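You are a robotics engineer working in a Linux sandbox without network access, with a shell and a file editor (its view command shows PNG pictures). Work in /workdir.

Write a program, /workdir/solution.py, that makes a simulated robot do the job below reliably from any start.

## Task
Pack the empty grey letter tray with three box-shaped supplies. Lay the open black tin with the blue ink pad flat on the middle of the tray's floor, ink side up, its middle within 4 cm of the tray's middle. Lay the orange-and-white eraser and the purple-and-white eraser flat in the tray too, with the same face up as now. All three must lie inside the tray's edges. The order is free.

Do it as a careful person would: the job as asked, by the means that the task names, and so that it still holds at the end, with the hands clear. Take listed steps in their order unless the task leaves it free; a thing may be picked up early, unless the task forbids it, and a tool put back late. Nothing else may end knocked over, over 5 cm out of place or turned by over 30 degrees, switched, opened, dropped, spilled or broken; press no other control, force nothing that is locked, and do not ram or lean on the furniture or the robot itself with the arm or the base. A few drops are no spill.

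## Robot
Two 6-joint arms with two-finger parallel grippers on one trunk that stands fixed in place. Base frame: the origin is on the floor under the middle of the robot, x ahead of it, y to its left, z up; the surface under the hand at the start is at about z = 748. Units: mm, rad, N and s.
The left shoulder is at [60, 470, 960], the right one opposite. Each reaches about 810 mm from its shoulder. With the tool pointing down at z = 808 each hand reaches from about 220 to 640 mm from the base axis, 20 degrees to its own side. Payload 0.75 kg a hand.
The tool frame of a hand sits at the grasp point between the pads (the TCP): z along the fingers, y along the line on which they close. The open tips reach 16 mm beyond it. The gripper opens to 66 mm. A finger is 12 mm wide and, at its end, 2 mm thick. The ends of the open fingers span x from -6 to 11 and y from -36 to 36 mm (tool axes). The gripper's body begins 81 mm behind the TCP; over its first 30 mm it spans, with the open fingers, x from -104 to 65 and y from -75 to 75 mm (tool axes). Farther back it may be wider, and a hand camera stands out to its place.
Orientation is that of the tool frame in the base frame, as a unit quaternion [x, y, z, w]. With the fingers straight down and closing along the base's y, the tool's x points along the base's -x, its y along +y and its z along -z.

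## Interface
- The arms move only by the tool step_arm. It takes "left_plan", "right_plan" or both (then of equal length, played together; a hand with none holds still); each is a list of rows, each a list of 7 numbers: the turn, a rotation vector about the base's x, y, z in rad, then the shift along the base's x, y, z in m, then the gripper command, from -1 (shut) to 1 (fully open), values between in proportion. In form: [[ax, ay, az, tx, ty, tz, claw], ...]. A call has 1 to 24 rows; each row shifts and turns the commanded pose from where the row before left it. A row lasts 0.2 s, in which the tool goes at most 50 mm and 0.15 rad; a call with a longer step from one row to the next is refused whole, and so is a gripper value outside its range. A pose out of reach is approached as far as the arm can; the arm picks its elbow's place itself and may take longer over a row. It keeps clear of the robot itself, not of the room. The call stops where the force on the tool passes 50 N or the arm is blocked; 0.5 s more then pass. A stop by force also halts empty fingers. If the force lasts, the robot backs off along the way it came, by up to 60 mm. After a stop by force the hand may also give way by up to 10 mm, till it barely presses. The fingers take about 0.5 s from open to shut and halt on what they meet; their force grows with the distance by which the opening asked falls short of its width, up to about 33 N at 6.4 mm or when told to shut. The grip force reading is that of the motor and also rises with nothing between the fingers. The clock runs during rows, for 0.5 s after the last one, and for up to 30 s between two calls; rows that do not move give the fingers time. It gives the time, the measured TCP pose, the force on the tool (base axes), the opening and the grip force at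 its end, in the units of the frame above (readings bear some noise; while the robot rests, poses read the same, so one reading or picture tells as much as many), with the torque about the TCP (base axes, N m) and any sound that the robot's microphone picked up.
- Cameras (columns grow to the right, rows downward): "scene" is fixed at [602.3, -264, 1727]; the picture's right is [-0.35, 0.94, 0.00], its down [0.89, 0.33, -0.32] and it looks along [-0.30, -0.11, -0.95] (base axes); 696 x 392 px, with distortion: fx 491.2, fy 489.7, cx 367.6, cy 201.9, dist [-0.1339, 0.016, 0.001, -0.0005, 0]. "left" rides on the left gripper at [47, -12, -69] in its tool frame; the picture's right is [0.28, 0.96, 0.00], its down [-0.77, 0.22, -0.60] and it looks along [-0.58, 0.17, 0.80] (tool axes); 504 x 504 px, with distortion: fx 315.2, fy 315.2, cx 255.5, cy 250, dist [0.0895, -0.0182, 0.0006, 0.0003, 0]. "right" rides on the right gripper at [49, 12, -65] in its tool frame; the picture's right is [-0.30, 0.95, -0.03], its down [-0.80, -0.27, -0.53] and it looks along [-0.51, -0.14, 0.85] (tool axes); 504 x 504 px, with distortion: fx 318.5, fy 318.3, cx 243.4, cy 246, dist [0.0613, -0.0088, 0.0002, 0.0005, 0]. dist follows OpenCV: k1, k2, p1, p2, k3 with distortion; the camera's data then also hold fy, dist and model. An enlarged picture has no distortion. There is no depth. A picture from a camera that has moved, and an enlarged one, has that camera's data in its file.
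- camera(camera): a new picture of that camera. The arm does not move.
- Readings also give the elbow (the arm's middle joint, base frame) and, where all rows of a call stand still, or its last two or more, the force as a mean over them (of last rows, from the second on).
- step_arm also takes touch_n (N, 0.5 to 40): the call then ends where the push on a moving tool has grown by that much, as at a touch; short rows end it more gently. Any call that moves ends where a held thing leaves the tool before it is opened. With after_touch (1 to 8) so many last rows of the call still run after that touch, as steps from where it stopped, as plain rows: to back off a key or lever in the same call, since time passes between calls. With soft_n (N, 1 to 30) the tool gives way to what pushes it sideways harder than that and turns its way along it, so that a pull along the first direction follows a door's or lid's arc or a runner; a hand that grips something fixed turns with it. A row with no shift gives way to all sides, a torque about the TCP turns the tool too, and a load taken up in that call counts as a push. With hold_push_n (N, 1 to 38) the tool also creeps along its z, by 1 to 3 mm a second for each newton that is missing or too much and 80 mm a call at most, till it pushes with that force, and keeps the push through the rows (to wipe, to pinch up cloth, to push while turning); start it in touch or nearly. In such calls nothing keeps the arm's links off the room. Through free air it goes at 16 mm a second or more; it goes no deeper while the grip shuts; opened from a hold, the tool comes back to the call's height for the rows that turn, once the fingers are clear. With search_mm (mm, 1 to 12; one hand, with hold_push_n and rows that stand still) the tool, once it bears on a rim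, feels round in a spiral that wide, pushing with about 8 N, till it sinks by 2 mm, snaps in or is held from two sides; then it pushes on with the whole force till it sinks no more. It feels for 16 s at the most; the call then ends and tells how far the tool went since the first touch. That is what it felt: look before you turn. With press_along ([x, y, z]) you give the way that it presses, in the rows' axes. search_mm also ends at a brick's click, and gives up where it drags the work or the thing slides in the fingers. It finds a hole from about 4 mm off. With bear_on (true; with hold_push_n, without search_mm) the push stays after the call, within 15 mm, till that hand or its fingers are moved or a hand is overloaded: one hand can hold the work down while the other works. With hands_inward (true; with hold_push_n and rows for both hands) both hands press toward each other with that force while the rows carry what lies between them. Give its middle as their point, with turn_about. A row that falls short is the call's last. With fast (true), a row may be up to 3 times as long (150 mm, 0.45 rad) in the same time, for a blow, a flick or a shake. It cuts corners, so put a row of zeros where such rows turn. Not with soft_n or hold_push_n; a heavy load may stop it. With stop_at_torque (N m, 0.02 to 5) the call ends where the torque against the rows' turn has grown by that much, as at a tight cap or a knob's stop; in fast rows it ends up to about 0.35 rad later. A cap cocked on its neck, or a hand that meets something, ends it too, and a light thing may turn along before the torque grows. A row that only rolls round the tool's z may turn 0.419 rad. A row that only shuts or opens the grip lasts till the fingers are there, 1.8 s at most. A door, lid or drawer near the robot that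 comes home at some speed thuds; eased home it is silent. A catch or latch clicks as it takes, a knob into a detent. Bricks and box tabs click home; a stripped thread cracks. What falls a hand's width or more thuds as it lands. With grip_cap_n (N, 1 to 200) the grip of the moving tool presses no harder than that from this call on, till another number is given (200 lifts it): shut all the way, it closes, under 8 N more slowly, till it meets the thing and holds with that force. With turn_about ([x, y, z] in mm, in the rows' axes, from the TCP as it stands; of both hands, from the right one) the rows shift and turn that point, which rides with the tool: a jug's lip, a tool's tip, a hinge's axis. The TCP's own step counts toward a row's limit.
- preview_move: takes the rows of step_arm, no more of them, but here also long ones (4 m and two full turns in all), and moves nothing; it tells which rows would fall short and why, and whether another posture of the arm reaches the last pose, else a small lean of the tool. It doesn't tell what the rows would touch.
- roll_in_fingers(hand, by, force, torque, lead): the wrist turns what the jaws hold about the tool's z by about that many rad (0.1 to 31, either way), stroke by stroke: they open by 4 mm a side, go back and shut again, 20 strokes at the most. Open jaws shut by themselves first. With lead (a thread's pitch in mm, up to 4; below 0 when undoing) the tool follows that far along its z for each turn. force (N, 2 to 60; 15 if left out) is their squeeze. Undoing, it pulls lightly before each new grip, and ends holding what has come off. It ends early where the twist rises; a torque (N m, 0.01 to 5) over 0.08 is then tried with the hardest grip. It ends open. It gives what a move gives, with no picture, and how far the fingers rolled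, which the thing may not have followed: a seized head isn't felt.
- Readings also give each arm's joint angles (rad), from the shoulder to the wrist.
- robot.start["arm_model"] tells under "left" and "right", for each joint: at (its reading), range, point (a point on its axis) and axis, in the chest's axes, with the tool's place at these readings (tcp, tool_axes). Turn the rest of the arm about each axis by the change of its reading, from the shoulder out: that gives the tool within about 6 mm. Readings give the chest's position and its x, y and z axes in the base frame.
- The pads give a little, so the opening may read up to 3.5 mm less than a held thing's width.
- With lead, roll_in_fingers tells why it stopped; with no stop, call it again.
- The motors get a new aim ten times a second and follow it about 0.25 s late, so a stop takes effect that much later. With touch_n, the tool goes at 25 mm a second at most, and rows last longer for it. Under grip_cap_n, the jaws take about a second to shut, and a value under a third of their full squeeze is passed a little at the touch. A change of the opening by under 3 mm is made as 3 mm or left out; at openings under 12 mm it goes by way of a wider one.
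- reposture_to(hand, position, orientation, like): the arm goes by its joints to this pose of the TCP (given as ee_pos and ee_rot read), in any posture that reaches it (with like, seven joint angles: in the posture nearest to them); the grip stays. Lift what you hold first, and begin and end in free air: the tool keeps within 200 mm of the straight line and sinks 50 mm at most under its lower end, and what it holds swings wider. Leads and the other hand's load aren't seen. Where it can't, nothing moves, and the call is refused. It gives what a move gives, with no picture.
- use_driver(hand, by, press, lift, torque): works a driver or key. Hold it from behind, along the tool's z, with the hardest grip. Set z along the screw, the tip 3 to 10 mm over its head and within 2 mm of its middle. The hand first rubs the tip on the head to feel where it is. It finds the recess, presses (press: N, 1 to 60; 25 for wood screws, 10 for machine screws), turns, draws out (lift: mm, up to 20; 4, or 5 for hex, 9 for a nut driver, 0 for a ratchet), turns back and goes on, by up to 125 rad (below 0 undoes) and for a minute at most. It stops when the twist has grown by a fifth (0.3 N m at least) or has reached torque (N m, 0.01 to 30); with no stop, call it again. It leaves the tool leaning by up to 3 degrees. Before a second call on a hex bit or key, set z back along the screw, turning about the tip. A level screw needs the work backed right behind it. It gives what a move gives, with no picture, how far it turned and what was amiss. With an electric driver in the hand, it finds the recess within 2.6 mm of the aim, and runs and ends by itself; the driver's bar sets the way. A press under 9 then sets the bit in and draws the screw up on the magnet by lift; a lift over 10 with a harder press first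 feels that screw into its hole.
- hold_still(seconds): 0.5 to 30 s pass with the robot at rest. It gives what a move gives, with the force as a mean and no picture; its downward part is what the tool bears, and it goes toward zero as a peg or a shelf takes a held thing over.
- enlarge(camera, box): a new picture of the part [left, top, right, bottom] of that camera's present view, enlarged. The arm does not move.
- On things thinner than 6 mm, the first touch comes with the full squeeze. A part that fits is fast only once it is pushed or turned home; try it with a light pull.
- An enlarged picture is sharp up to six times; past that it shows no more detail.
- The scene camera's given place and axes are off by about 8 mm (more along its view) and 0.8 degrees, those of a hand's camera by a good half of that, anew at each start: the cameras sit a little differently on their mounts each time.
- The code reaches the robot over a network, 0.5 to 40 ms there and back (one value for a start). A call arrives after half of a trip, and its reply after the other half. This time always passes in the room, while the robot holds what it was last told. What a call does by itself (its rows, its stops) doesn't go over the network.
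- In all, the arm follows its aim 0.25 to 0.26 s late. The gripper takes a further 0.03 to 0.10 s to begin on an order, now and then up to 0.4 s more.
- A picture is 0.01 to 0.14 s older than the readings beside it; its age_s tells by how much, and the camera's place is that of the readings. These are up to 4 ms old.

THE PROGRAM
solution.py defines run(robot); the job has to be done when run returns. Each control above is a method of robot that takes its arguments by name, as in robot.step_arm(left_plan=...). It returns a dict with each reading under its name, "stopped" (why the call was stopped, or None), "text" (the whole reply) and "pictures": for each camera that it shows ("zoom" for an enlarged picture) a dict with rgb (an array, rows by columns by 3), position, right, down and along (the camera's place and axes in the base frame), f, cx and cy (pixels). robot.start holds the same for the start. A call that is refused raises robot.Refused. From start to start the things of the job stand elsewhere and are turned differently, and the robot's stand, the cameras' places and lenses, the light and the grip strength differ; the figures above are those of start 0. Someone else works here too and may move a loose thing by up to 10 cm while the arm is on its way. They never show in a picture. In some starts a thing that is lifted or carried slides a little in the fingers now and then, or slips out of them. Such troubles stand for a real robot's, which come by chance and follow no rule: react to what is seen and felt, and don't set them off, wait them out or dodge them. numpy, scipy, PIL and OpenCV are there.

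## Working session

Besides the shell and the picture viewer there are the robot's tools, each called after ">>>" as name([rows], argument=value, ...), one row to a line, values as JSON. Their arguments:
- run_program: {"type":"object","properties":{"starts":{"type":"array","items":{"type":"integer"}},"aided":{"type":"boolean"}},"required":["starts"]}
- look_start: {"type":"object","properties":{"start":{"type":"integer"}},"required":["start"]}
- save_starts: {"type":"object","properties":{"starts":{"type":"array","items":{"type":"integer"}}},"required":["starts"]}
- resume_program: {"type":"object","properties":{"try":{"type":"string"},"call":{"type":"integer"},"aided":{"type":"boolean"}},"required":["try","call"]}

Start 0 reads:
clock: 0.0
left_ee_pos: [353.8, -0.9, 961.4]
left_ee_rot: [0.001, 1.0, 0.007, -0.003]
left_ft_force: [-2.0, 3.4, -1.7]
left_ft_torque: [-0.07, 0.01, -0.02]
left_gripper_width: 65.9
left_grip_force: 0.1
left_joint angles: [1.014, 0.829, 0.0, 0.602, -0.002, 1.728, 1.012]
left_elbow: [197.8, 248.0, 1118.9]
right_ee_pos: [327.9, -484.7, 1071.1]
right_ee_rot: [0.002, 1.0, -0.001, -0.005]
right_ft_force: [-0.5, 0.3, -0.5]
right_ft_torque: [0.05, 0.04, 0.02]
right_gripper_width: 65.9
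right_grip_force: 0.1
right_joint angles: [-0.054, -0.291, 0.0, 1.841, -0.002, 1.604, -0.052]
right_elbow: [31.2, -468.0, 1264.0]
chest position: [-0.0, -0.1, 960.0]
chest axes: [[1.0, 0.0, 0.0], [0.0, 1.0, 0.0], [0.0, 0.0, 1.0]]
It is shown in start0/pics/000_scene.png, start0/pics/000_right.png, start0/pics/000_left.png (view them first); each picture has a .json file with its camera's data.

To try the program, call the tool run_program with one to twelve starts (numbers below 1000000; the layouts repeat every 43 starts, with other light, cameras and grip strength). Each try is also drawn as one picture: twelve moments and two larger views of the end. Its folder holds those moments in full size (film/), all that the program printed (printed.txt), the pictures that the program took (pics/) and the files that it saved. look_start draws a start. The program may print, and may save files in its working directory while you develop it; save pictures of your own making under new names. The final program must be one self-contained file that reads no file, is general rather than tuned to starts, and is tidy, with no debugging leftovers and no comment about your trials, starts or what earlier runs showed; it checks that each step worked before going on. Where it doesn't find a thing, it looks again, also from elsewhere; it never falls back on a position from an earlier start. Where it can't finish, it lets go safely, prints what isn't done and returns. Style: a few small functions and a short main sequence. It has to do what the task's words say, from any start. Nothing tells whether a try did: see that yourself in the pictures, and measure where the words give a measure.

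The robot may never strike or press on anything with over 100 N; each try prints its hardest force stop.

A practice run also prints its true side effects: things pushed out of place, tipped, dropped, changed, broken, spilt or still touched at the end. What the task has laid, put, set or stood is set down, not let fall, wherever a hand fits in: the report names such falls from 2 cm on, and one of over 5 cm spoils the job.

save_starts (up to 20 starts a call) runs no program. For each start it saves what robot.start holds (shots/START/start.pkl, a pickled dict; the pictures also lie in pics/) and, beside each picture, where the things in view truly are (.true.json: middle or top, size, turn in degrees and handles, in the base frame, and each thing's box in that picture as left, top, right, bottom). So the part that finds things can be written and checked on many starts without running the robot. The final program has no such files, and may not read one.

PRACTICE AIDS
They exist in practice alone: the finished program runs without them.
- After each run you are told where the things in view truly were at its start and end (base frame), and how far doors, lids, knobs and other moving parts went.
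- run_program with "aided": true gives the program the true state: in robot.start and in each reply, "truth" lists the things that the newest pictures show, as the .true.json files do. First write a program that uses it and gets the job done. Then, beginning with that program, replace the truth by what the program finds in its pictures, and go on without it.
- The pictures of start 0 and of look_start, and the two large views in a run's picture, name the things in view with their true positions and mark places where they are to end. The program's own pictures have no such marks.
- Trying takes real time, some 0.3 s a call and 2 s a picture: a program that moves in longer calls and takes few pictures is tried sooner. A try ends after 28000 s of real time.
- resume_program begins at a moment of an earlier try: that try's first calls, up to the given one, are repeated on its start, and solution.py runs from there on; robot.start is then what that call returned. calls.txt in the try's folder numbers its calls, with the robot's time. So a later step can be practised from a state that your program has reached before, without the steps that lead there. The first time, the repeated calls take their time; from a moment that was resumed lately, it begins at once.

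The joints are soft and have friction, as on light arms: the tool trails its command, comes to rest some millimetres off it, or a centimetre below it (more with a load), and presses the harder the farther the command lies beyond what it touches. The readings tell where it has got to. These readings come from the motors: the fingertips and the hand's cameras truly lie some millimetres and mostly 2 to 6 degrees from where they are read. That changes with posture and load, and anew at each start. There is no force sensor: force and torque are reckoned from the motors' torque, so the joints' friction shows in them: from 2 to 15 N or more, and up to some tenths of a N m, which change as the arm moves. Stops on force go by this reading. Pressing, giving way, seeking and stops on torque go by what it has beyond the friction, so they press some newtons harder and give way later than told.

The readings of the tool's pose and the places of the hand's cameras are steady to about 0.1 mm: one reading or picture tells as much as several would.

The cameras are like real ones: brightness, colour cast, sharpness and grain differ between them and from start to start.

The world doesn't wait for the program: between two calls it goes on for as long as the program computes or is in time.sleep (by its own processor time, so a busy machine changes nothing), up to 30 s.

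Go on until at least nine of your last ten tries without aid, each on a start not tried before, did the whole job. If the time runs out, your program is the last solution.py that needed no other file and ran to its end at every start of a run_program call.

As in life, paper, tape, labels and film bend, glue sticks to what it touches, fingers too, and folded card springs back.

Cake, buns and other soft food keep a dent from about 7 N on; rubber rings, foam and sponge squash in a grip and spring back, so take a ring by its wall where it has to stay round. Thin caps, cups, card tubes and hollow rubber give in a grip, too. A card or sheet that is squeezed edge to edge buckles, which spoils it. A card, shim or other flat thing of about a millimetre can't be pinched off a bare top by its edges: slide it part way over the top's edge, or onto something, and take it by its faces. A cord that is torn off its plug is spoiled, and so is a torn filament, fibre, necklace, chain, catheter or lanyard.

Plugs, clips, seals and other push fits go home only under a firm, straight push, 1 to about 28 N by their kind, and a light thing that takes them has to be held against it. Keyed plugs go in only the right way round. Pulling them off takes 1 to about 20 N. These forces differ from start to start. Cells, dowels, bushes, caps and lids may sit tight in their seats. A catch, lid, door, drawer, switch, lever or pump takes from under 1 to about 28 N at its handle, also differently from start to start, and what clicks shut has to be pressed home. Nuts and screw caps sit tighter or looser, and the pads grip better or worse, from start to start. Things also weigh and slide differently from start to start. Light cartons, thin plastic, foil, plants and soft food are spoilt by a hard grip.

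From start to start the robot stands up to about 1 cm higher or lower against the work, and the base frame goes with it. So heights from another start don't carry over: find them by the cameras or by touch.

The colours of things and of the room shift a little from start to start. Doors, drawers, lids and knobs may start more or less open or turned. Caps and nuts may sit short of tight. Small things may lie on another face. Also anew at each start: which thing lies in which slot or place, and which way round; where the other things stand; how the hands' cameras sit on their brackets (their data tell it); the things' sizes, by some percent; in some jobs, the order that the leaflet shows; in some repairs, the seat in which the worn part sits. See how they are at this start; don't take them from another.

```bash
cd /workdir; ls -laR . | head -50; cat start0/pics/*.json; nproc; python3 -c "import cv2,scipy,numpy;print(cv2.__version__,scipy.__version__,numpy.__version__)"; pip list 2>/dev/null
```

```text
.:
total 16
drwxr-xr-x  4 agent agent 4096 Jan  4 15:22 .
drwxr-xr-x 22 root  root  4096 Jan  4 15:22 ..
drwxr-xr-x  2 agent agent 4096 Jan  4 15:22 pics
drwxr-xr-x  3 agent agent 4096 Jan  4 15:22 start0

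./pics:
total 8
drwxr-xr-x 2 agent agent 4096 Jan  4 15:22 .
drwxr-xr-x 4 agent agent 4096 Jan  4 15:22 ..

./start0:
total 12
drwxr-xr-x 3 agent agent 4096 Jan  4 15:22 .
drwxr-xr-x 4 agent agent 4096 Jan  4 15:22 ..
drwxr-xr-x 2 agent agent 4096 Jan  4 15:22 pics

./start0/pics:
total 944
drwxr-xr-x 2 agent agent   4096 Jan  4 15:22 .
drwxr-xr-x 3 agent agent   4096 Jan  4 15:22 ..
-rw-r--r-- 1 agent agent    273 Jan  1  1970 000_left.json
-rw-r--r-- 1 agent agent 277707 Jan  1  1970 000_left.png
-rw-r--r-- 1 agent agent    274 Jan  1  1970 000_right.json
-rw-r--r-- 1 agent agent 320049 Jan  1  1970 000_right.png
-rw-r--r-- 1 agent agent    272 Jan  1  1970 000_scene.json
-rw-r--r-- 1 agent agent 340207 Jan  1  1970 000_scene.png
{"position": [306.6, -14.1, 1029.7], "right": [-0.2823, 0.9591, 0.0199], "down": [0.7718, 0.2148, 0.5984], "along": [0.5697, 0.1844, -0.801], "f": 315.2, "cx": 255.5, "cy": 250.0, "fy": 315.2, "dist": [0.0895, -0.0182, 0.0006, 0.0003, 0], "model": "radial", "age_s": 0.103}{"position": [279.8, -472.1, 1136.7], "right": [0.3016, 0.9532, 0.023], "down": [0.8097, -0.2688, 0.5215], "along": [0.5033, -0.1387, -0.853], "f": 318.5, "cx": 243.4, "cy": 246.0, "fy": 318.3, "dist": [0.0613, -0.0088, 0.0002, 0.0005, 0], "model": "radial", "age_s": 0.087}{"position": [602.3, -264.0, 1727.0], "right": [-0.346, 0.9382, 0.0], "down": [0.8877, 0.3273, -0.3238], "along": [-0.3038, -0.112, -0.9461], "f": 491.2, "cx": 367.6, "cy": 201.9, "fy": 489.7, "dist": [-0.1339, 0.016, 0.001, -0.0005, 0], "model": "radial", "age_s": 0.098}2
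4.12.0 1.16.1 2.3.5
```

View /workdir/start0/pics/000_scene.png

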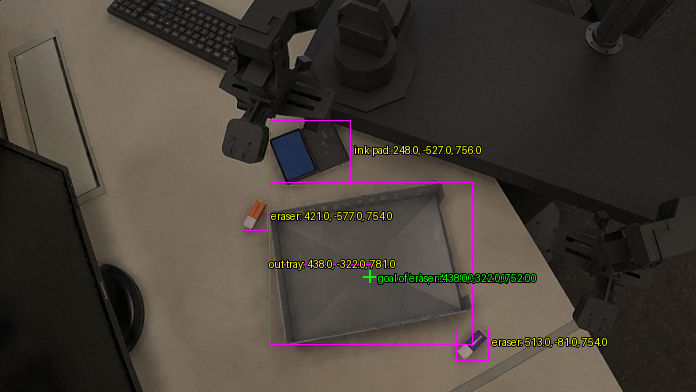

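View /workdir/start0/pics/000_right.png

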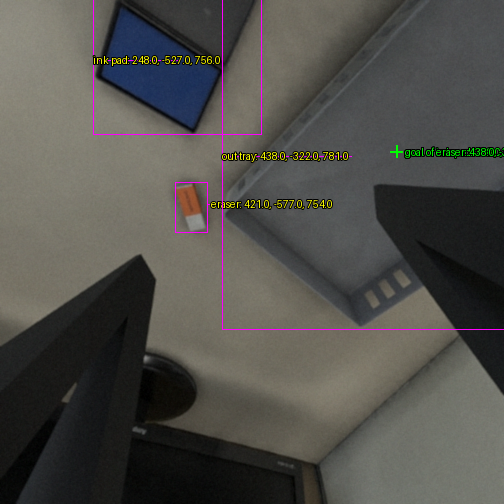

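View /workdir/start0/pics/000_left.png

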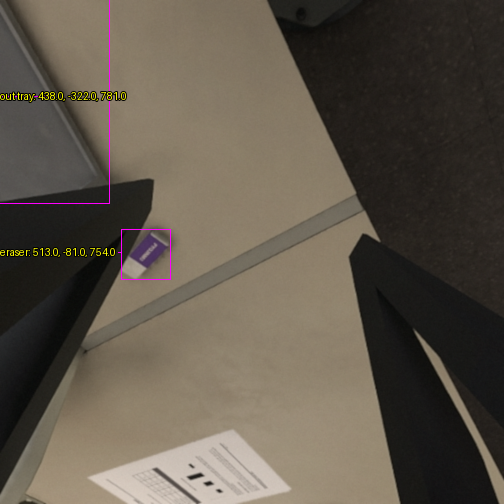

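>>> save_starts(starts=[0,1,2,3,4,5,6,7,8,9,10,11,12,13,14,15,16,17,18,19])

```text
shots/0: start.pkl, pics/000_scene.true.json, pics/000_right.true.json, pics/000_left.true.json
shots/1: start.pkl, pics/000_scene.true.json, pics/000_right.true.json, pics/000_left.true.json
shots/2: start.pkl, pics/000_scene.true.json, pics/000_right.true.json, pics/000_left.true.json
shots/3: start.pkl, pics/000_scene.true.json, pics/000_right.true.json, pics/000_left.true.json
shots/4: start.pkl, pics/000_scene.true.json, pics/000_right.true.json, pics/000_left.true.json
shots/5: start.pkl, pics/000_scene.true.json, pics/000_right.true.json, pics/000_left.true.json
shots/6: start.pkl, pics/000_scene.true.json, pics/000_right.true.json, pics/000_left.true.json
shots/7: start.pkl, pics/000_scene.true.json, pics/000_right.true.json, pics/000_left.true.json
shots/8: start.pkl, pics/000_scene.true.json, pics/000_right.true.json, pics/000_left.true.json
shots/9: start.pkl, pics/000_scene.true.json, pics/000_right.true.json, pics/000_left.true.json
shots/10: start.pkl, pics/000_scene.true.json, pics/000_right.true.json, pics/000_left.true.json
shots/11: start.pkl, pics/000_scene.true.json, pics/000_right.true.json, pics/000_left.true.json
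shots/12: start.pkl, pics/000_scene.true.json, pics/000_right.true.json, pics/000_left.true.json
shots/13: start.pkl, pics/000_scene.true.json, pics/000_right.true.json, pics/000_left.true.json
shots/14: start.pkl, pics/000_scene.true.json, pics/000_right.true.json, pics/000_left.true.json
shots/15: start.pkl, pics/000_scene.true.json, pics/000_right.true.json, pics/000_left.true.json
shots/16: start.pkl, pics/000_scene.true.json, pics/000_right.true.json, pics/000_left.true.json
shots/17: start.pkl, pics/000_scene.true.json, pics/000_right.true.json, pics/000_left.true.json
shots/18: start.pkl, pics/000_scene.true.json, pics/000_right.true.json, pics/000_left.true.json
shots/19: start.pkl, pics/000_scene.true.json, pics/000_right.true.json, pics/000_left.true.json
```

```bash
cd /workdir; ls shots shots/0 shots/0/pics; cat shots/0/pics/000_scene.true.json; echo; python3 -c "
import pickle
d=pickle.load(open('shots/0/start.pkl','rb'))
for k,v in d.items():
    if k=='pictures':
        for c,p in v.items(): print(c,{a:(b if a!='rgb' else b.shape) for a,b in p.items()})
    else: print(k,repr(v))
"
```

```text
shots:
0
1
10
11
12
13
14
15
16
17
18
19
2
3
4
5
6
7
8
9

shots/0:
pics
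start.pkl

shots/0/pics:
000_left.json
000_left.png
000_left.true.json
000_right.json
000_right.png
000_right.true.json
000_scene.json
000_scene.png
000_scene.true.json
{"time_s": 0.0, "things": [{"name": "ink pad", "centre": [248.0, -527.0, 756.0], "size": [110.0, 144.0, 16.0], "yaw": 44.0, "tilt": 0, "foot_top_z": [748.0, 765.0], "box": [269, 120, 350, 185]}, {"name": "out tray", "top": [438.0, -322.0, 752.0], "size": [240.0, 330.0], "yaw": -149.0}, {"name": "eraser", "centre": [421.0, -577.0, 754.0], "size": [62.0, 22.0, 12.0], "yaw": -4.0, "tilt": 0, "foot_top_z": [748.0, 760.0], "box": [243, 199, 267, 230]}, {"name": "eraser", "centre": [513.0, -81.0, 754.0], "size": [62.0, 22.0, 12.0], "yaw": -28.0, "tilt": 0, "foot_top_z": [748.0, 760.0], "box": [456, 329, 488, 360]}, {"name": "out tray", "centre": [438.0, -322.0, 781.0], "size": [255.0, 345.0, 65.0], "yaw": -149.0, "tilt": 0, "foot_top_z": [748.0, 813.0], "box": [269, 182, 472, 344]}]}
stopped None
text 'clock: 0.0\nleft_ee_pos: [353.8, -0.9, 961.4]\nleft_ee_rot: [0.001, 1.0, 0.007, -0.003]\nleft_ft_force: [-2.0, 3.4, -1.7]\nleft_ft_torque: [-0.07, 0.01, -0.02]\nleft_gripper_width: 65.9\nleft_grip_force: 0.1\nleft_joint angles: [1.014, 0.829, 0.0, 0.602, -0.002, 1.728, 1.012]\nleft_elbow: [197.8, 248.0, 1118.9]\nright_ee_pos: [327.9, -484.7, 1071.1]\nright_ee_rot: [0.002, 1.0, -0.001, -0.005]\nright_ft_force: [-0.5, 0.3, -0.5]\nright_ft_torque: [0.05, 0.04, 0.02]\nright_gripper_width: 65.9\nright_grip_force: 0.1\nright_joint angles: [-0.054, -0.291, 0.0, 1.841, -0.002, 1.604, -0.052]\nright_elbow: [31.2, -468.0, 1264.0]\nchest position: [-0.0, -0.1, 960.0]\nchest axes: [[1.0, 0.0, 0.0], [0.0, 1.0, 0.0], [0.0, 0.0, 1.0]]'
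clock 0.0
left_ee_pos [353.8, -0.9, 961.4]
left_ee_rot [0.001, 1.0, 0.007, -0.003]
left_ft_force [-2.0, 3.4, -1.7]
left_ft_torque [-0.07, 0.01, -0.02]
left_gripper_width 65.9
left_grip_force 0.1
left_joint angles [1.014, 0.829, 0.0, 0.602, -0.002, 1.728, 1.012]
left_elbow [197.8, 248.0, 1118.9]
right_ee_pos [327.9, -484.7, 1071.1]
right_ee_rot [0.002, 1.0, -0.001, -0.005]
right_ft_force [-0.5, 0.3, -0.5]
right_ft_torque [0.05, 0.04, 0.02]
right_gripper_width 65.9
right_grip_force 0.1
right_joint angles [-0.054, -0.291, 0.0, 1.841, -0.002, 1.604, -0.052]
right_elbow [31.2, -468.0, 1264.0]
chest position [-0.0, -0.1, 960.0]
chest axes [[1.0, 0.0, 0.0], [0.0, 1.0, 0.0], [0.0, 0.0, 1.0]]
scene {'position': array([ 602.3, -264. , 1727. ]), 'right': array([-0.346 ,  0.9382,  0.    ]), 'down': array([ 0.8877,  0.3273, -0.3238]), 'along': array([-0.3038, -0.112 , -0.9461]), 'f': 491.2, 'cx': 367.6, 'cy': 201.9, 'fy': 489.7, 'dist': array([-0.1339,  0.016 ,  0.001 , -0.0005,  0.    ]), 'model': 'radial', 'age_s': 0.098, 'rgb': (392, 696, 3)}
right {'position': array([ 279.8, -472.1, 1136.7]), 'right': array([0.3016, 0.9532, 0.023 ]), 'down': array([ 0.8097, -0.2688,  0.5215]), 'along': array([ 0.5033, -0.1387, -0.853 ]), 'f': 318.5, 'cx': 243.4, 'cy': 246.0, 'fy': 318.3, 'dist': array([ 0.0613, -0.0088,  0.0002,  0.0005,  0.    ]), 'model': 'radial', 'age_s': 0.087, 'rgb': (504, 504, 3)}
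left {'position': array([ 306.6,  -14.1, 1029.7]), 'right': array([-0.2823,  0.9591,  0.0199]), 'down': array([0.7718, 0.2148, 0.5984]), 'along': array([ 0.5697,  0.1844, -0.801 ]), 'f': 315.2, 'cx': 255.5, 'cy': 250.0, 'fy': 315.2, 'dist': array([ 0.0895, -0.0182,  0.0006,  0.0003,  0.    ]), 'model': 'radial', 'age_s': 0.103, 'rgb': (504, 504, 3)}
arm_model {'left': {'at': [1.01386, 0.82816, 0.0, 0.60179, -0.00087, 1.7284, 1.01194], 'range': [[-3.05433, 3.05433], [-1.81514, 1.22173], [0.0, 0.0], [0.03491, 3.10669], [-3.05433, 3.05433], [-1.8326, 2.19911], [-3.05433, 3.05433]], 'point': [[60.0, 470.0, -48.1], [60.0, 470.0, 0.0], [60.0, 470.0, 0.0], [198.1, 248.2, 159.0], [302.8, 80.1, 187.0], [355.2, -3.9, 201.1], [354.3, -2.4, 96.3]], 'axis': [[0.0, 0.0, -1.0], [0.8488, 0.5287, 0.0], [0.0, 0.0, 0.0], [0.8488, 0.5287, 0.0], [-0.5234, 0.8404, -0.1403], [0.8488, 0.5288, 0.0009], [0.0082, -0.0148, 0.9999]], 'slides': [False, False, False, False, False, False, False], 'tcp': [353.6, -1.0, 1.4], 'tool_axes': [[-1.0, 0.0009, 0.0074], [0.001, 0.9999, 0.0148], [-0.0074, 0.0148, -0.9999]]}, 'right': {'at': [-0.05463, -0.29164, 0.0, 1.84132, -0.00175, 1.60361, -0.05219], 'range': [[-3.05433, 3.05433], [-1.81514, 1.22173], [0.0, 0.0], [0.03491, 3.10669], [-3.05433, 3.05433], [-1.8326, 2.19911], [-3.05433, 3.05433]], 'point': [[60.0, -470.0, -48.0], [60.0, -470.0, 0.0], [60.0, -470.0, 0.0], [30.8, -468.4, 304.5], [230.5, -479.3, 308.7], [330.3, -484.8, 310.8], [329.1, -484.9, 206.1]], 'axis': [[0.0, 0.0, 1.0], [0.0546, 0.9985, 0.0], [0.0, 0.0, 0.0], [0.0546, 0.9985, 0.0], [0.9983, -0.0546, 0.0211], [0.0547, 0.9985, -0.0017], [-0.0117, -0.0011, -0.9999]], 'slides': [False, False, False, False, False, False, False], 'tcp': [328.0, -485.0, 111.1], 'tool_axes': [[-0.9999, 0.0034, 0.0109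], [0.0034, 1.0, -0.0011], [-0.0109, -0.0011, -0.9999]]}}
```

```bash
cd /workdir; cat > lst.py <<'E'
import pickle,json,glob,sys,os
import numpy as np
from PIL import Image
S=sorted(int(x) for x in os.listdir('shots'))
for s in S:
    d=pickle.load(open(f'shots/{s}/start.pkl','rb'))
    t=json.load(open(f'shots/{s}/pics/000_scene.true.json'))['things']
    print(s,d['left_ee_pos'],d['right_ee_pos'],d['pictures']['scene']['position'],d['pictures']['scene']['along'],d['pictures']['scene']['f'])
    for x in t:
        if 'centre' in x: print('    ',x['name'],x['centre'],x['size'],x['yaw'],x['tilt'],x['foot_top_z'])
for k in range(0,len(S),6):
    im=Image.new('RGB',(696*2,392*3))
    for i,s in enumerate(S[k:k+6]):
        d=pickle.load(open(f'shots/{s}/start.pkl','rb'))
        im.paste(Image.fromarray(d['pictures']['scene']['rgb']),(696*(i%2),392*(i//2)))
    im.save(f'/tmp/m{k//6}.png')
E
python3 lst.py
```

```text
0 [353.8, -0.9, 961.4] [327.9, -484.7, 1071.1] [ 602.3 -264.  1727. ] [-0.3038 -0.112  -0.9461] 491.2
     ink pad [248.0, -527.0, 756.0] [110.0, 144.0, 16.0] 44.0 0 [748.0, 765.0]
     eraser [421.0, -577.0, 754.0] [62.0, 22.0, 12.0] -4.0 0 [748.0, 760.0]
     eraser [513.0, -81.0, 754.0] [62.0, 22.0, 12.0] -28.0 0 [748.0, 760.0]
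     out tray [438.0, -322.0, 781.0] [255.0, 345.0, 65.0] -149.0 0 [748.0, 813.0]
1 [286.5, 47.3, 1052.3] [328.4, -259.6, 1086.8] [ 686.  -445.7 2061. ] [-0.2438  0.2566 -0.9353] 497.5
     ink pad [412.0, -400.0, 758.0] [110.0, 144.0, 16.0] -143.0 0 [750.0, 767.0]
     eraser [591.0, -344.0, 756.0] [62.0, 22.0, 12.0] 174.0 0 [750.0, 762.0]
     eraser [490.0, 166.0, 756.0] [62.0, 22.0, 12.0] -34.0 0 [750.0, 762.0]
     out tray [366.0, -71.0, 783.0] [255.0, 345.0, 65.0] 1.0 0 [750.0, 815.0]
2 [343.5, 84.2, 971.6] [357.5, -217.2, 1036.5] [  39.   150.7 2098. ] [ 0.1773 -0.1355 -0.9748] 492.5
     ink pad [324.0, -343.0, 765.0] [110.0, 144.0, 16.0] -180.0 0 [757.0, 773.0]
     eraser [394.0, -210.0, 763.0] [62.0, 22.0, 12.0] -143.0 0 [757.0, 768.0]
     eraser [384.0, 263.0, 763.0] [62.0, 22.0, 12.0] -152.0 0 [757.0, 768.0]
     out tray [451.0, -18.0, 789.0] [255.0, 345.0, 65.0] -102.0 0 [757.0, 822.0]
3 [353.3, 29.6, 1001.8] [334.4, -251.0, 1096.5] [ 732.9 -295.6 2110.4] [-0.2845  0.1433 -0.9479] 487.8
     ink pad [342.0, -355.0, 766.0] [110.0, 144.0, 16.0] 74.0 0 [758.0, 774.0]
     eraser [366.0, 160.0, 764.0] [62.0, 22.0, 12.0] 24.0 0 [758.0, 770.0]
     eraser [661.0, -286.0, 764.0] [62.0, 22.0, 12.0] 96.0 0 [758.0, 770.0]
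     out tray [526.0, -56.0, 791.0] [255.0, 345.0, 65.0] 91.0 0 [758.0, 823.0]
4 [313.9, 164.7, 1052.2] [331.5, -123.9, 985.4] [ 489.1   23.7 1704.5] [-0.1487  0.0324 -0.9884] 482.8
     ink pad [413.0, -150.0, 758.0] [110.0, 144.0, 16.0] 21.0 0 [750.0, 766.0]
     eraser [395.0, 314.0, 755.0] [62.0, 22.0, 12.0] 173.0 0 [750.0, 761.0]
     eraser [531.0, -48.0, 755.0] [62.0, 22.0, 12.0] -116.0 0 [750.0, 761.0]
     out tray [445.0, 141.0, 782.0] [255.0, 345.0, 65.0] -84.0 0 [750.0, 815.0]
5 [288.5, 33.3, 1050.6] [395.0, -299.5, 1008.8] [-7.0000e-01  4.0200e+01  1.7472e+03] [ 0.3114 -0.1637 -0.9361] 359.0
     ink pad [288.0, -352.0, 759.0] [110.0, 144.0, 16.0] 87.0 0 [751.0, 767.0]
     eraser [593.0, -279.0, 757.0] [62.0, 22.0, 12.0] 171.0 0 [751.0, 763.0]
     eraser [304.0, 193.0, 757.0] [62.0, 22.0, 12.0] -12.0 0 [751.0, 763.0]
     out tray [502.0, -29.0, 784.0] [255.0, 345.0, 65.0] 179.0 0 [751.0, 816.0]
6 [275.6, 90.7, 1075.9] [407.3, -254.7, 1021.8] [ 659.4  128.  1693.3] [-0.3841 -0.2351 -0.8928] 440.6
     ink pad [356.0, -290.0, 757.0] [110.0, 144.0, 16.0] -131.0 0 [749.0, 765.0]
     eraser [430.0, 212.0, 755.0] [62.0, 22.0, 12.0] 96.0 0 [749.0, 760.0]
     eraser [651.0, -229.0, 755.0] [62.0, 22.0, 12.0] 91.0 0 [749.0, 760.0]
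     out tray [389.0, 38.0, 781.0] [255.0, 345.0, 65.0] -103.0 0 [749.0, 814.0]
7 [290.2, 12.0, 1037.0] [310.5, -279.8, 1080.4] [ 439.2 -311.2 1795.9] [-0.055   0.2231 -0.9732] 348.2
     ink pad [476.0, -407.0, 767.0] [110.0, 144.0, 16.0] -94.0 0 [759.0, 775.0]
     eraser [595.0, -276.0, 765.0] [62.0, 22.0, 12.0] 40.0 0 [759.0, 770.0]
     eraser [342.0, 116.0, 765.0] [62.0, 22.0, 12.0] 157.0 0 [759.0, 770.0]
     out tray [468.0, -74.0, 791.0] [255.0, 345.0, 65.0] -85.0 0 [759.0, 824.0]
8 [271.7, 102.4, 1058.2] [325.3, -140.4, 1023.6] [ 357.2 -101.1 2137.1] [-0.12    0.0779 -0.9897] 507.4
     ink pad [256.0, -263.0, 749.0] [110.0, 144.0, 16.0] 105.0 0 [741.0, 757.0]
     eraser [523.0, -102.0, 747.0] [62.0, 22.0, 12.0] -11.0 0 [741.0, 753.0]
     eraser [262.0, 320.0, 747.0] [62.0, 22.0, 12.0] -123.0 0 [741.0, 753.0]
     out tray [420.0, 65.0, 774.0] [255.0, 345.0, 65.0] -94.0 0 [741.0, 806.0]
9 [338.8, 103.4, 1012.5] [312.4, -167.1, 1071.7] [ 513.1  -61.3 2136.3] [-0.1179  0.0689 -0.9906] 512.5
     ink pad [438.0, -248.0, 754.0] [110.0, 144.0, 16.0] -54.0 0 [746.0, 763.0]
     eraser [389.0, 270.0, 752.0] [62.0, 22.0, 12.0] 95.0 0 [746.0, 758.0]
     eraser [612.0, -151.0, 752.0] [62.0, 22.0, 12.0] 66.0 0 [746.0, 758.0]
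     out tray [521.0, 50.0, 779.0] [255.0, 345.0, 65.0] -102.0 0 [746.0, 811.0]
10 [341.6, 92.6, 1014.9] [353.2, -225.2, 1051.2] [ 371.1  337.5 1797.9] [-0.2231 -0.332  -0.9165] 434.5
     ink pad [302.0, -330.0, 765.0] [110.0, 144.0, 16.0] 24.0 0 [757.0, 773.0]
     eraser [395.0, -222.0, 763.0] [62.0, 22.0, 12.0] -95.0 0 [757.0, 769.0]
     eraser [233.0, 311.0, 763.0] [62.0, 22.0, 12.0] -111.0 0 [757.0, 769.0]
     out tray [425.0, 54.0, 789.0] [255.0, 345.0, 65.0] -88.0 0 [757.0, 822.0]
11 [352.2, 36.5, 963.7] [337.8, -247.6, 1093.4] [ 266.  -313.5 1883. ] [ 0.0284  0.2056 -0.9782] 422.8
     ink pad [486.0, -450.0, 757.0] [110.0, 144.0, 16.0] 99.0 0 [749.0, 765.0]
     eraser [698.0, -229.0, 755.0] [62.0, 22.0, 12.0] 41.0 0 [749.0, 760.0]
     eraser [225.0, 164.0, 755.0] [62.0, 22.0, 12.0] -122.0 0 [749.0, 760.0]
     out tray [429.0, -70.0, 781.0] [255.0, 345.0, 65.0] -77.0 0 [749.0, 814.0]
12 [314.4, 162.5, 1058.5] [336.2, -708.2, 1051.3] [ 731.9 -277.6 1874.3] [-0.3478  0.0575 -0.9358] 454.8
     ink pad [602.0, -191.0, 757.0] [110.0, 144.0, 16.0] -88.0 0 [749.0, 765.0]
     eraser [550.0, -88.0, 755.0] [62.0, 22.0, 12.0] 180.0 0 [749.0, 761.0]
     eraser [420.0, 258.0, 755.0] [62.0, 22.0, 12.0] 172.0 0 [749.0, 761.0]
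     out tray [424.0, 92.0, 782.0] [255.0, 345.0, 65.0] -99.0 0 [749.0, 814.0]
     computer mouse [640.0, -829.0, 768.0] [63.0, 112.0, 38.0] -80.0 0 [749.0, 787.0]
13 [351.0, 47.1, 1002.1] [305.2, -180.0, 1081.3] [ 505.1 -323.3 1820.2] [-0.0237  0.1701 -0.9851] 368.4
     ink pad [580.0, -470.0, 768.0] [110.0, 144.0, 16.0] 61.0 0 [760.0, 776.0]
     eraser [548.0, -284.0, 765.0] [62.0, 22.0, 12.0] -165.0 0 [760.0, 771.0]
     eraser [531.0, 127.0, 765.0] [62.0, 22.0, 12.0] 126.0 0 [760.0, 771.0]
     out tray [435.0, -81.0, 792.0] [255.0, 345.0, 65.0] 94.0 0 [760.0, 825.0]
14 [267.9, 112.1, 1075.8] [366.5, -201.4, 1012.8] [ 579.9  -80.5 1816.7] [-0.1704  0.0532 -0.9839] 389.0
     ink pad [573.0, -324.0, 760.0] [110.0, 144.0, 16.0] -60.0 0 [752.0, 768.0]
     eraser [482.0, 253.0, 758.0] [62.0, 22.0, 12.0] -25.0 0 [752.0, 763.0]
     eraser [643.0, -88.0, 758.0] [62.0, 22.0, 12.0] -30.0 0 [752.0, 763.0]
     out tray [385.0, -20.0, 784.0] [255.0, 345.0, 65.0] -2.0 0 [752.0, 817.0]
15 [281.9, 69.8, 1059.2] [262.7, -124.4, 1083.4] [ 371.7 -189.6 2119.1] [ 0.0407  0.1656 -0.9854] 487.6
     ink pad [487.0, -245.0, 762.0] [110.0, 144.0, 16.0] -114.0 0 [754.0, 770.0]
     eraser [495.0, 241.0, 760.0] [62.0, 22.0, 12.0] -88.0 0 [754.0, 766.0]
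     eraser [646.0, -231.0, 760.0] [62.0, 22.0, 12.0] -62.0 0 [754.0, 766.0]
     out tray [382.0, -27.0, 786.0] [255.0, 345.0, 65.0] -79.0 0 [754.0, 819.0]
16 [344.3, 85.0, 1034.8] [382.7, -237.5, 987.6] [ 407.4  103.2 1783.8] [-0.0878 -0.1971 -0.9764] 394.8
     ink pad [317.0, -318.0, 757.0] [110.0, 144.0, 16.0] 66.0 0 [749.0, 765.0]
     eraser [303.0, 269.0, 755.0] [62.0, 22.0, 12.0] -113.0 0 [749.0, 760.0]
     eraser [487.0, -304.0, 755.0] [62.0, 22.0, 12.0] 68.0 0 [749.0, 760.0]
     out tray [384.0, 33.0, 781.0] [255.0, 345.0, 65.0] -175.0 0 [749.0, 814.0]
17 [343.9, 86.6, 1016.3] [365.4, -323.3, 1004.7] [ 559.5  -31.  1787.1] [-2.361e-01  7.000e-04 -9.717e-01] 463.4
     ink pad [399.0, -326.0, 757.0] [110.0, 144.0, 16.0] 170.0 0 [749.0, 765.0]
     eraser [320.0, 213.0, 755.0] [62.0, 22.0, 12.0] 145.0 0 [749.0, 761.0]
     eraser [557.0, -280.0, 755.0] [62.0, 22.0, 12.0] -16.0 0 [749.0, 761.0]
     out tray [469.0, -68.0, 782.0] [255.0, 345.0, 65.0] -91.0 0 [749.0, 814.0]
18 [354.0, 11.2, 967.2] [450.9, -369.9, 1054.7] [ 294.3  -71.8 1831.5] [ 0.0701 -0.0088 -0.9975] 421.8
     ink pad [286.0, -352.0, 761.0] [110.0, 144.0, 16.0] 167.0 0 [753.0, 769.0]
     eraser [398.0, -376.0, 759.0] [62.0, 22.0, 12.0] -45.0 0 [753.0, 765.0]
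     eraser [360.0, 206.0, 759.0] [62.0, 22.0, 12.0] -65.0 0 [753.0, 765.0]
     out tray [534.0, -90.0, 786.0] [255.0, 345.0, 65.0] 67.0 0 [753.0, 818.0]
19 [343.6, 83.5, 966.6] [370.2, -195.4, 1030.8] [ 411.2  -46.  1792.6] [-0.1504  0.0409 -0.9878] 419.9
     ink pad [383.0, -285.0, 761.0] [110.0, 144.0, 16.0] -18.0 0 [753.0, 769.0]
     eraser [519.0, -218.0, 759.0] [62.0, 22.0, 12.0] -52.0 0 [753.0, 765.0]
     eraser [295.0, 274.0, 759.0] [62.0, 22.0, 12.0] 168.0 0 [753.0, 765.0]
     out tray [396.0, 97.0, 785.0] [255.0, 345.0, 65.0] -92.0 0 [753.0, 818.0]
```

View /tmp/m0.png

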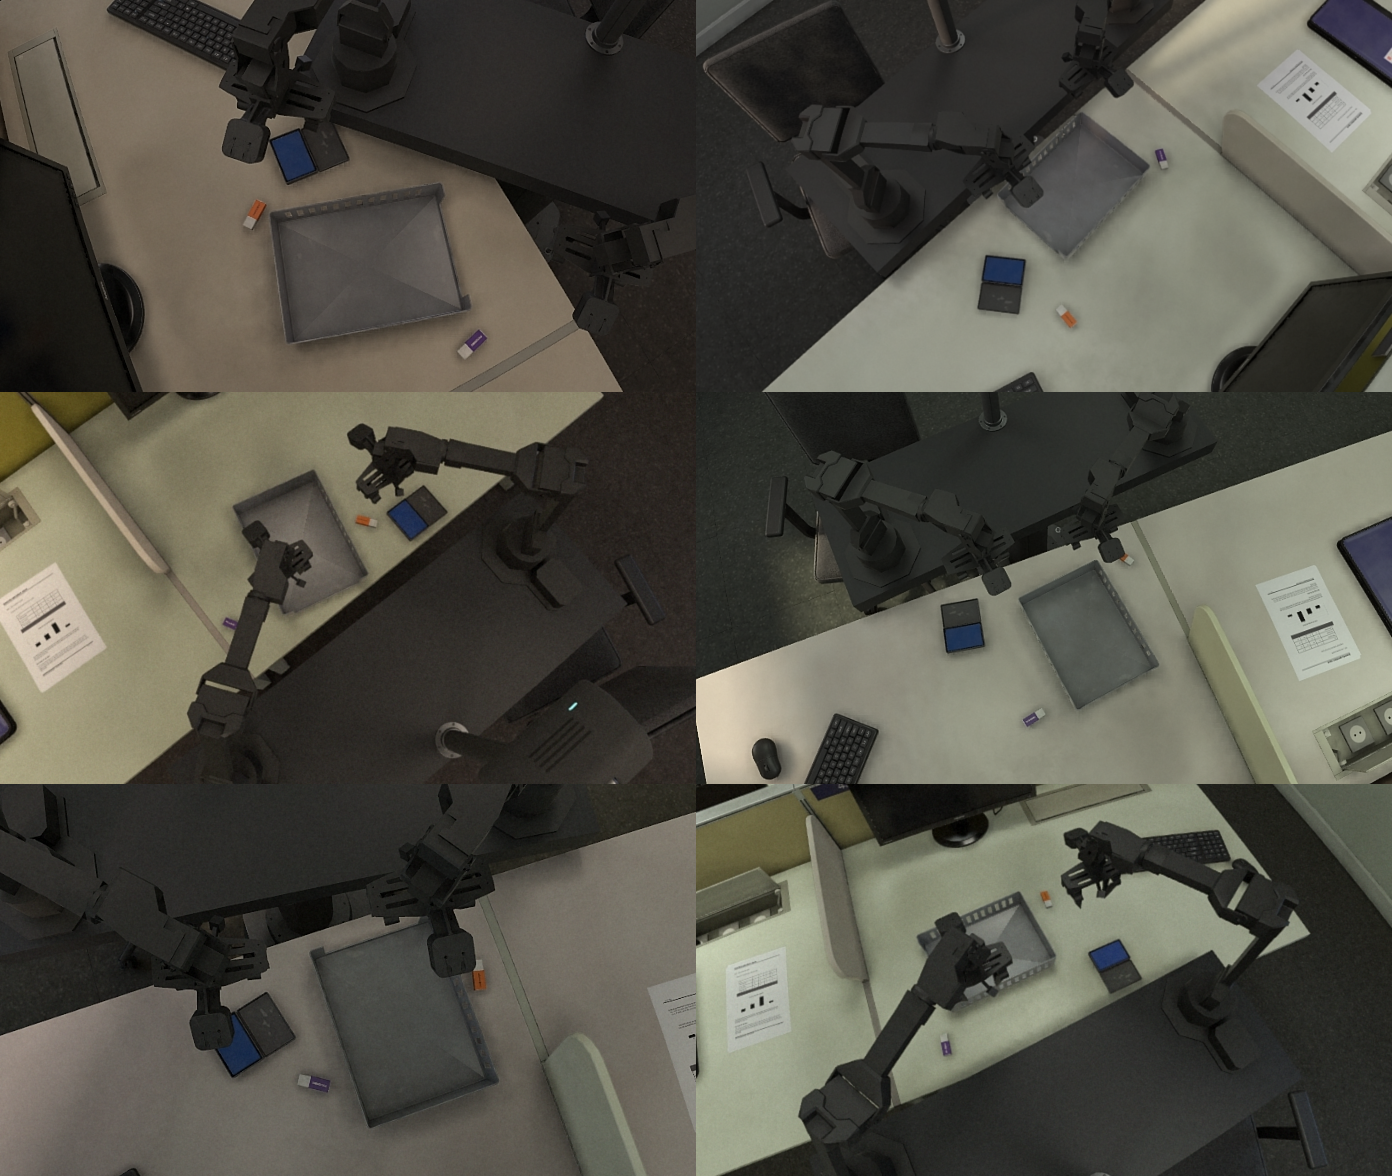

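View /tmp/m1.png

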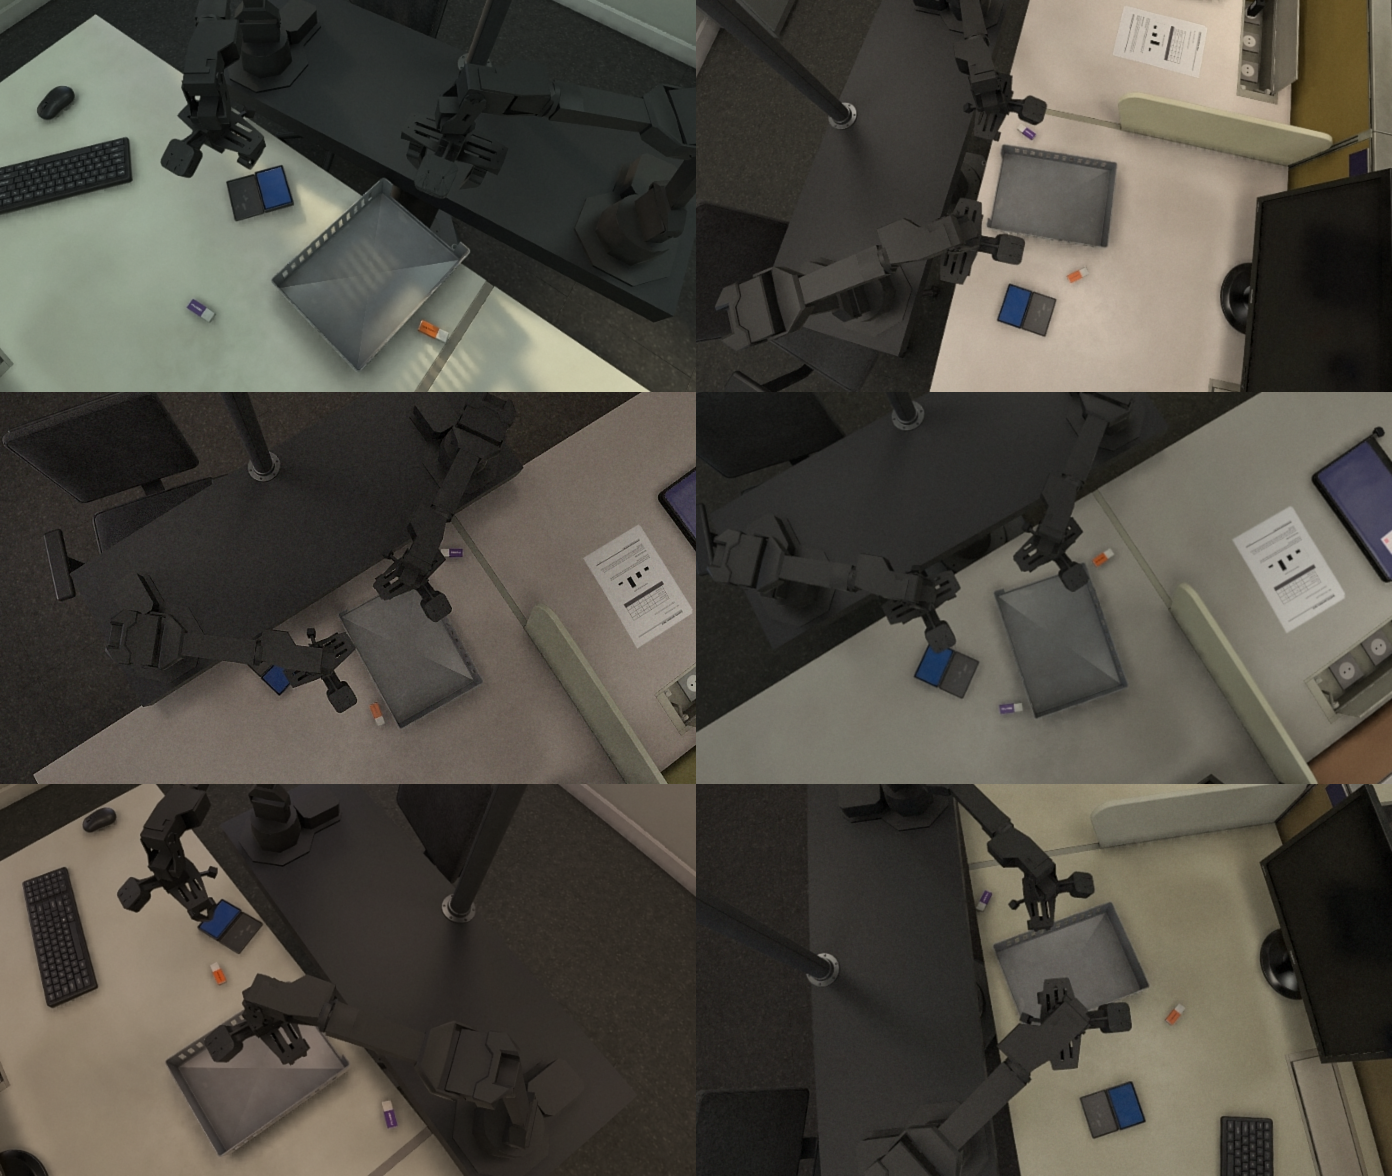

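```bash
cd /workdir; cat > solution.py <<'E'
import numpy as np
from scipy.spatial.transform import Rotation as Rot
DOWN=np.diag([-1.,1,-1])
def run(robot):
    st=robot.start
    T={t['name']:t for t in st['truth'] if 'centre' in t}
    print(st['truth'])
    cur={'p':np.array(st['right_ee_pos']),'R':Rot.from_quat(st['right_ee_rot']).as_matrix()}
    def go(p,R,g=1,**k):
        d=np.array(p)-cur['p']; w=Rot.from_matrix(R@cur['R'].T).as_rotvec()
        n=int(max(np.linalg.norm(d)/40,np.linalg.norm(w)/.14))+1
        r=robot.step_arm(right_plan=[[*(w/n),*(d/n/1000),g]]*n,**k)
        cur['p']=np.array(p,float);cur['R']=R
        print('goal',p,'\n',r['text'],list(r['pictures']))
        return r
    c=np.array(T['ink pad']['centre'])
    def zoom(r):
        p=robot.camera(camera='right')['pictures']['right']
        v=c-p['position'];z=v@p['along'];u=p['cx']+p['f']*(v@p['right'])/z;w=p['cy']+p['f']*(v@p['down'])/z
        h=p['f']*100/z
        box=[int(max(0,u-h)),int(max(0,w-h)),int(min(503,u+h)),int(min(503,w+h))]
        z=robot.enlarge(camera='right',box=box)
        print(z['text'],{k:(v if k!='rgb' else v.shape) for k,v in z['pictures']['zoom'].items()})
    r=go(c+[-40,0,130],DOWN);zoom(r)
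    r=go(c+[-20,0,70],DOWN);zoom(r)
    r=go(c+[-110,0,60],DOWN);zoom(r)
    r=go(c+[0,-120,60],Rot.from_euler('z',1.57).as_matrix()@DOWN);zoom(r)
    r=go(c+[0,-170,50],Rot.from_euler('z',1.57).as_matrix()@DOWN);zoom(r)
E
```

```text
(no output)
```

>>> run_program(starts=[7], aided=true)

```text
start 7: the program ran to its end; ended at 8 s after 15 calls; force stops 0; side effects: none; picture: runs/002_start7/film.png
truly, at the start (base frame, mm): ink pad middle [476.0, -407.0, 767.0], turned -94.0 degrees; out tray top [468.0, -74.0, 763.0], turned -85.0 degrees; eraser middle [595.0, -276.0, 765.0], turned 40.0 degrees; eraser middle [342.0, 116.0, 765.0], turned 157.0 degrees; out tray middle [468.0, -74.0, 791.0], turned -85.0 degrees
truly, at the end (base frame, mm): ink pad middle [476.0, -407.0, 767.0], turned -94.0 degrees; out tray top [468.0, -74.0, 763.0], turned -85.0 degrees; eraser middle [595.0, -276.0, 765.0], turned 40.0 degrees; eraser middle [342.0, 116.0, 765.0], turned 157.0 degrees; out tray middle [468.0, -74.0, 791.0], turned -85.0 degrees; keyboard middle [760.0, -777.0, 772.0], turned -122.0 degrees
 times; it has an f, cx and cy of its own {'position': array([ 311.3, -390. ,  893.7]), 'right': array([ 0.2123,  0.9772, -0.0137]), 'down': array([ 0.8446, -0.1765,  0.5054]), 'along': array([ 0.4914, -0.1189, -0.8628]), 'f': 495.1, 'cx': 203.8, 'cy': 128.5, 'age_s': 0.07, 'rgb': (504, 504, 3)}
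goal [ 476. -527.  827.] 
 clock: 7.0
left_ee_pos: [290.0, 12.1, 1036.2]
left_ee_rot: [0.001, 1.0, 0.008, -0.003]
left_ft_force: [7.5, -14.2, 8.5]
left_ft_torque: [0.35, 0.31, -0.04]
left_gripper_width: 65.9
left_grip_force: 0.1
left_joint angles: [1.105, 0.623, 0.0, 0.723, 0.0, 1.813, 1.103]
left_elbow: [160.1, 269.9, 1169.2]
right_ee_pos: [471.5, -526.5, 827.6]
right_ee_rot: [-0.705, 0.709, 0.014, -0.005]
right_ft_force: [-16.3, 3.5, 0.3]
right_ft_torque: [-0.12, -0.35, 0.04]
right_gripper_width: 65.9
right_grip_force: 0.0
right_joint angles: [-0.141, 0.436, 0.0, 1.777, 0.01, 0.956, -1.712]
right_elbow: [239.1, -495.0, 1206.9]
right joints allow a turn about the tool's z of: [4.712, -1.222]
chest position: [0.0, 0.1, 960.1]
chest axes: [[1.0, 0.0, 0.0], [0.0, 1.0, 0.0], [0.0, 0.0, 1.0]] []
1.56 times; it has an f, cx and cy of its own {'position': array([ 453.6, -581.2,  896.1]), 'right': array([-0.9748,  0.2221,  0.0198]), 'down': array([0.1986, 0.8245, 0.5299]), 'along': array([ 0.1015,  0.5205, -0.8478]), 'f': 520.7, 'cx': 217.4, 'cy': 109.0, 'age_s': 0.068, 'rgb': (504, 504, 3)}
goal [ 476. -577.  817.] 
 clock: 7.9
left_ee_pos: [290.0, 12.1, 1036.1]
left_ee_rot: [0.001, 1.0, 0.008, -0.003]
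left_ft_force: [7.5, -14.0, 7.8]
left_ft_torque: [0.32, 0.32, -0.01]
left_gripper_width: 65.9
left_grip_force: 0.2
left_joint angles: [1.105, 0.623, 0.0, 0.723, 0.0, 1.813, 1.103]
left_elbow: [160.1, 269.9, 1169.2]
right_ee_pos: [469.9, -573.7, 819.6]
right_ee_rot: [-0.706, 0.708, 0.015, -0.004]
right_ft_force: [-15.5, 3.6, 4.1]
right_ft_torque: [0.19, 0.34, -0.07]
right_gripper_width: 65.9
right_grip_force: 0.0
right_joint angles: [-0.251, 0.473, 0.0, 1.745, 0.009, 0.955, -1.824]
right_elbow: [243.9, -516.9, 1199.9]
right joints allow a turn about the tool's z of: [4.887, -1.222]
chest position: [0.0, 0.1, 960.1]
chest axes: [[1.0, 0.0, 0.0], [0.0, 1.0, 0.0], [0.0, 0.0, 1.0]] []
1.70 times; it has an f, cx and cy of its own {'position': array([ 452.1, -628.6,  887.8]), 'right': array([-0.9753,  0.2199,  0.0212]), 'down': array([0.1973, 0.8235, 0.5319]), 'along': array([ 0.0995,  0.523 , -0.8465]), 'f': 566.2, 'cx': 197.0, 'cy': 74.5, 'age_s': 0.079, 'rgb': (504, 504, 3)}
```

```bash
cd /workdir; ls runs/002_start7 runs/002_start7/*/; cat runs/002_start7/calls.txt; cat > mont.py <<'E'
import sys
from PIL import Image,ImageDraw
out=sys.argv[1]; n=int(sys.argv[2]); fs=sys.argv[3:]
ims=[Image.open(f).convert('RGB') for f in fs]
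w=max(i.width for i in ims);h=max(i.height for i in ims)
M=Image.new('RGB',(w*n,h*((len(ims)+n-1)//n)))
for k,(i,f) in enumerate(zip(ims,fs)):
    ImageDraw.Draw(i).text((3,3),f[-40:],fill=(255,255,0))
    M.paste(i,(w*(k%n),h*(k//n)))
M.save(out)
E
python3 mont.py /tmp/a.png 3 runs/002_start7/pics/*zoom*.png $(ls runs/002_start7/pics/*right*.png | sed -n 3p)
```

```text
runs/002_start7:
calls.txt
film
film.png
pics
printed.txt
solution.py

runs/002_start7/film/:
00_0s.png
01_0s.png
02_0s.png
03_7s.png
04_7s.png
05_7s.png
06_7s.png
07_7s.png
08_7s.png
09_8s.png
10_8s.png
11_8s.png

runs/002_start7/pics/:
000_left.json
000_left.png
000_right.json
000_right.png
000_scene.json
000_scene.png
002_right.json
002_right.png
003_zoom.json
003_zoom.png
005_right.json
005_right.png
006_zoom.json
006_zoom.png
008_right.json
008_right.png
009_zoom.json
009_zoom.png
012_right.json
012_right.png
013_zoom.json
013_zoom.png
015_right.json
015_right.png
016_zoom.json
016_zoom.png
1 1.9 s step_arm
2 1.9 s camera
3 2.0 s enlarge
4 2.9 s step_arm
5 2.9 s camera
6 2.9 s enlarge
7 4.0 s step_arm
8 4.0 s camera
9 4.0 s enlarge
10 7.0 s step_arm
11 7.0 s camera
12 7.0 s enlarge
13 7.9 s step_arm
14 7.9 s camera
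15 7.9 s enlarge
```

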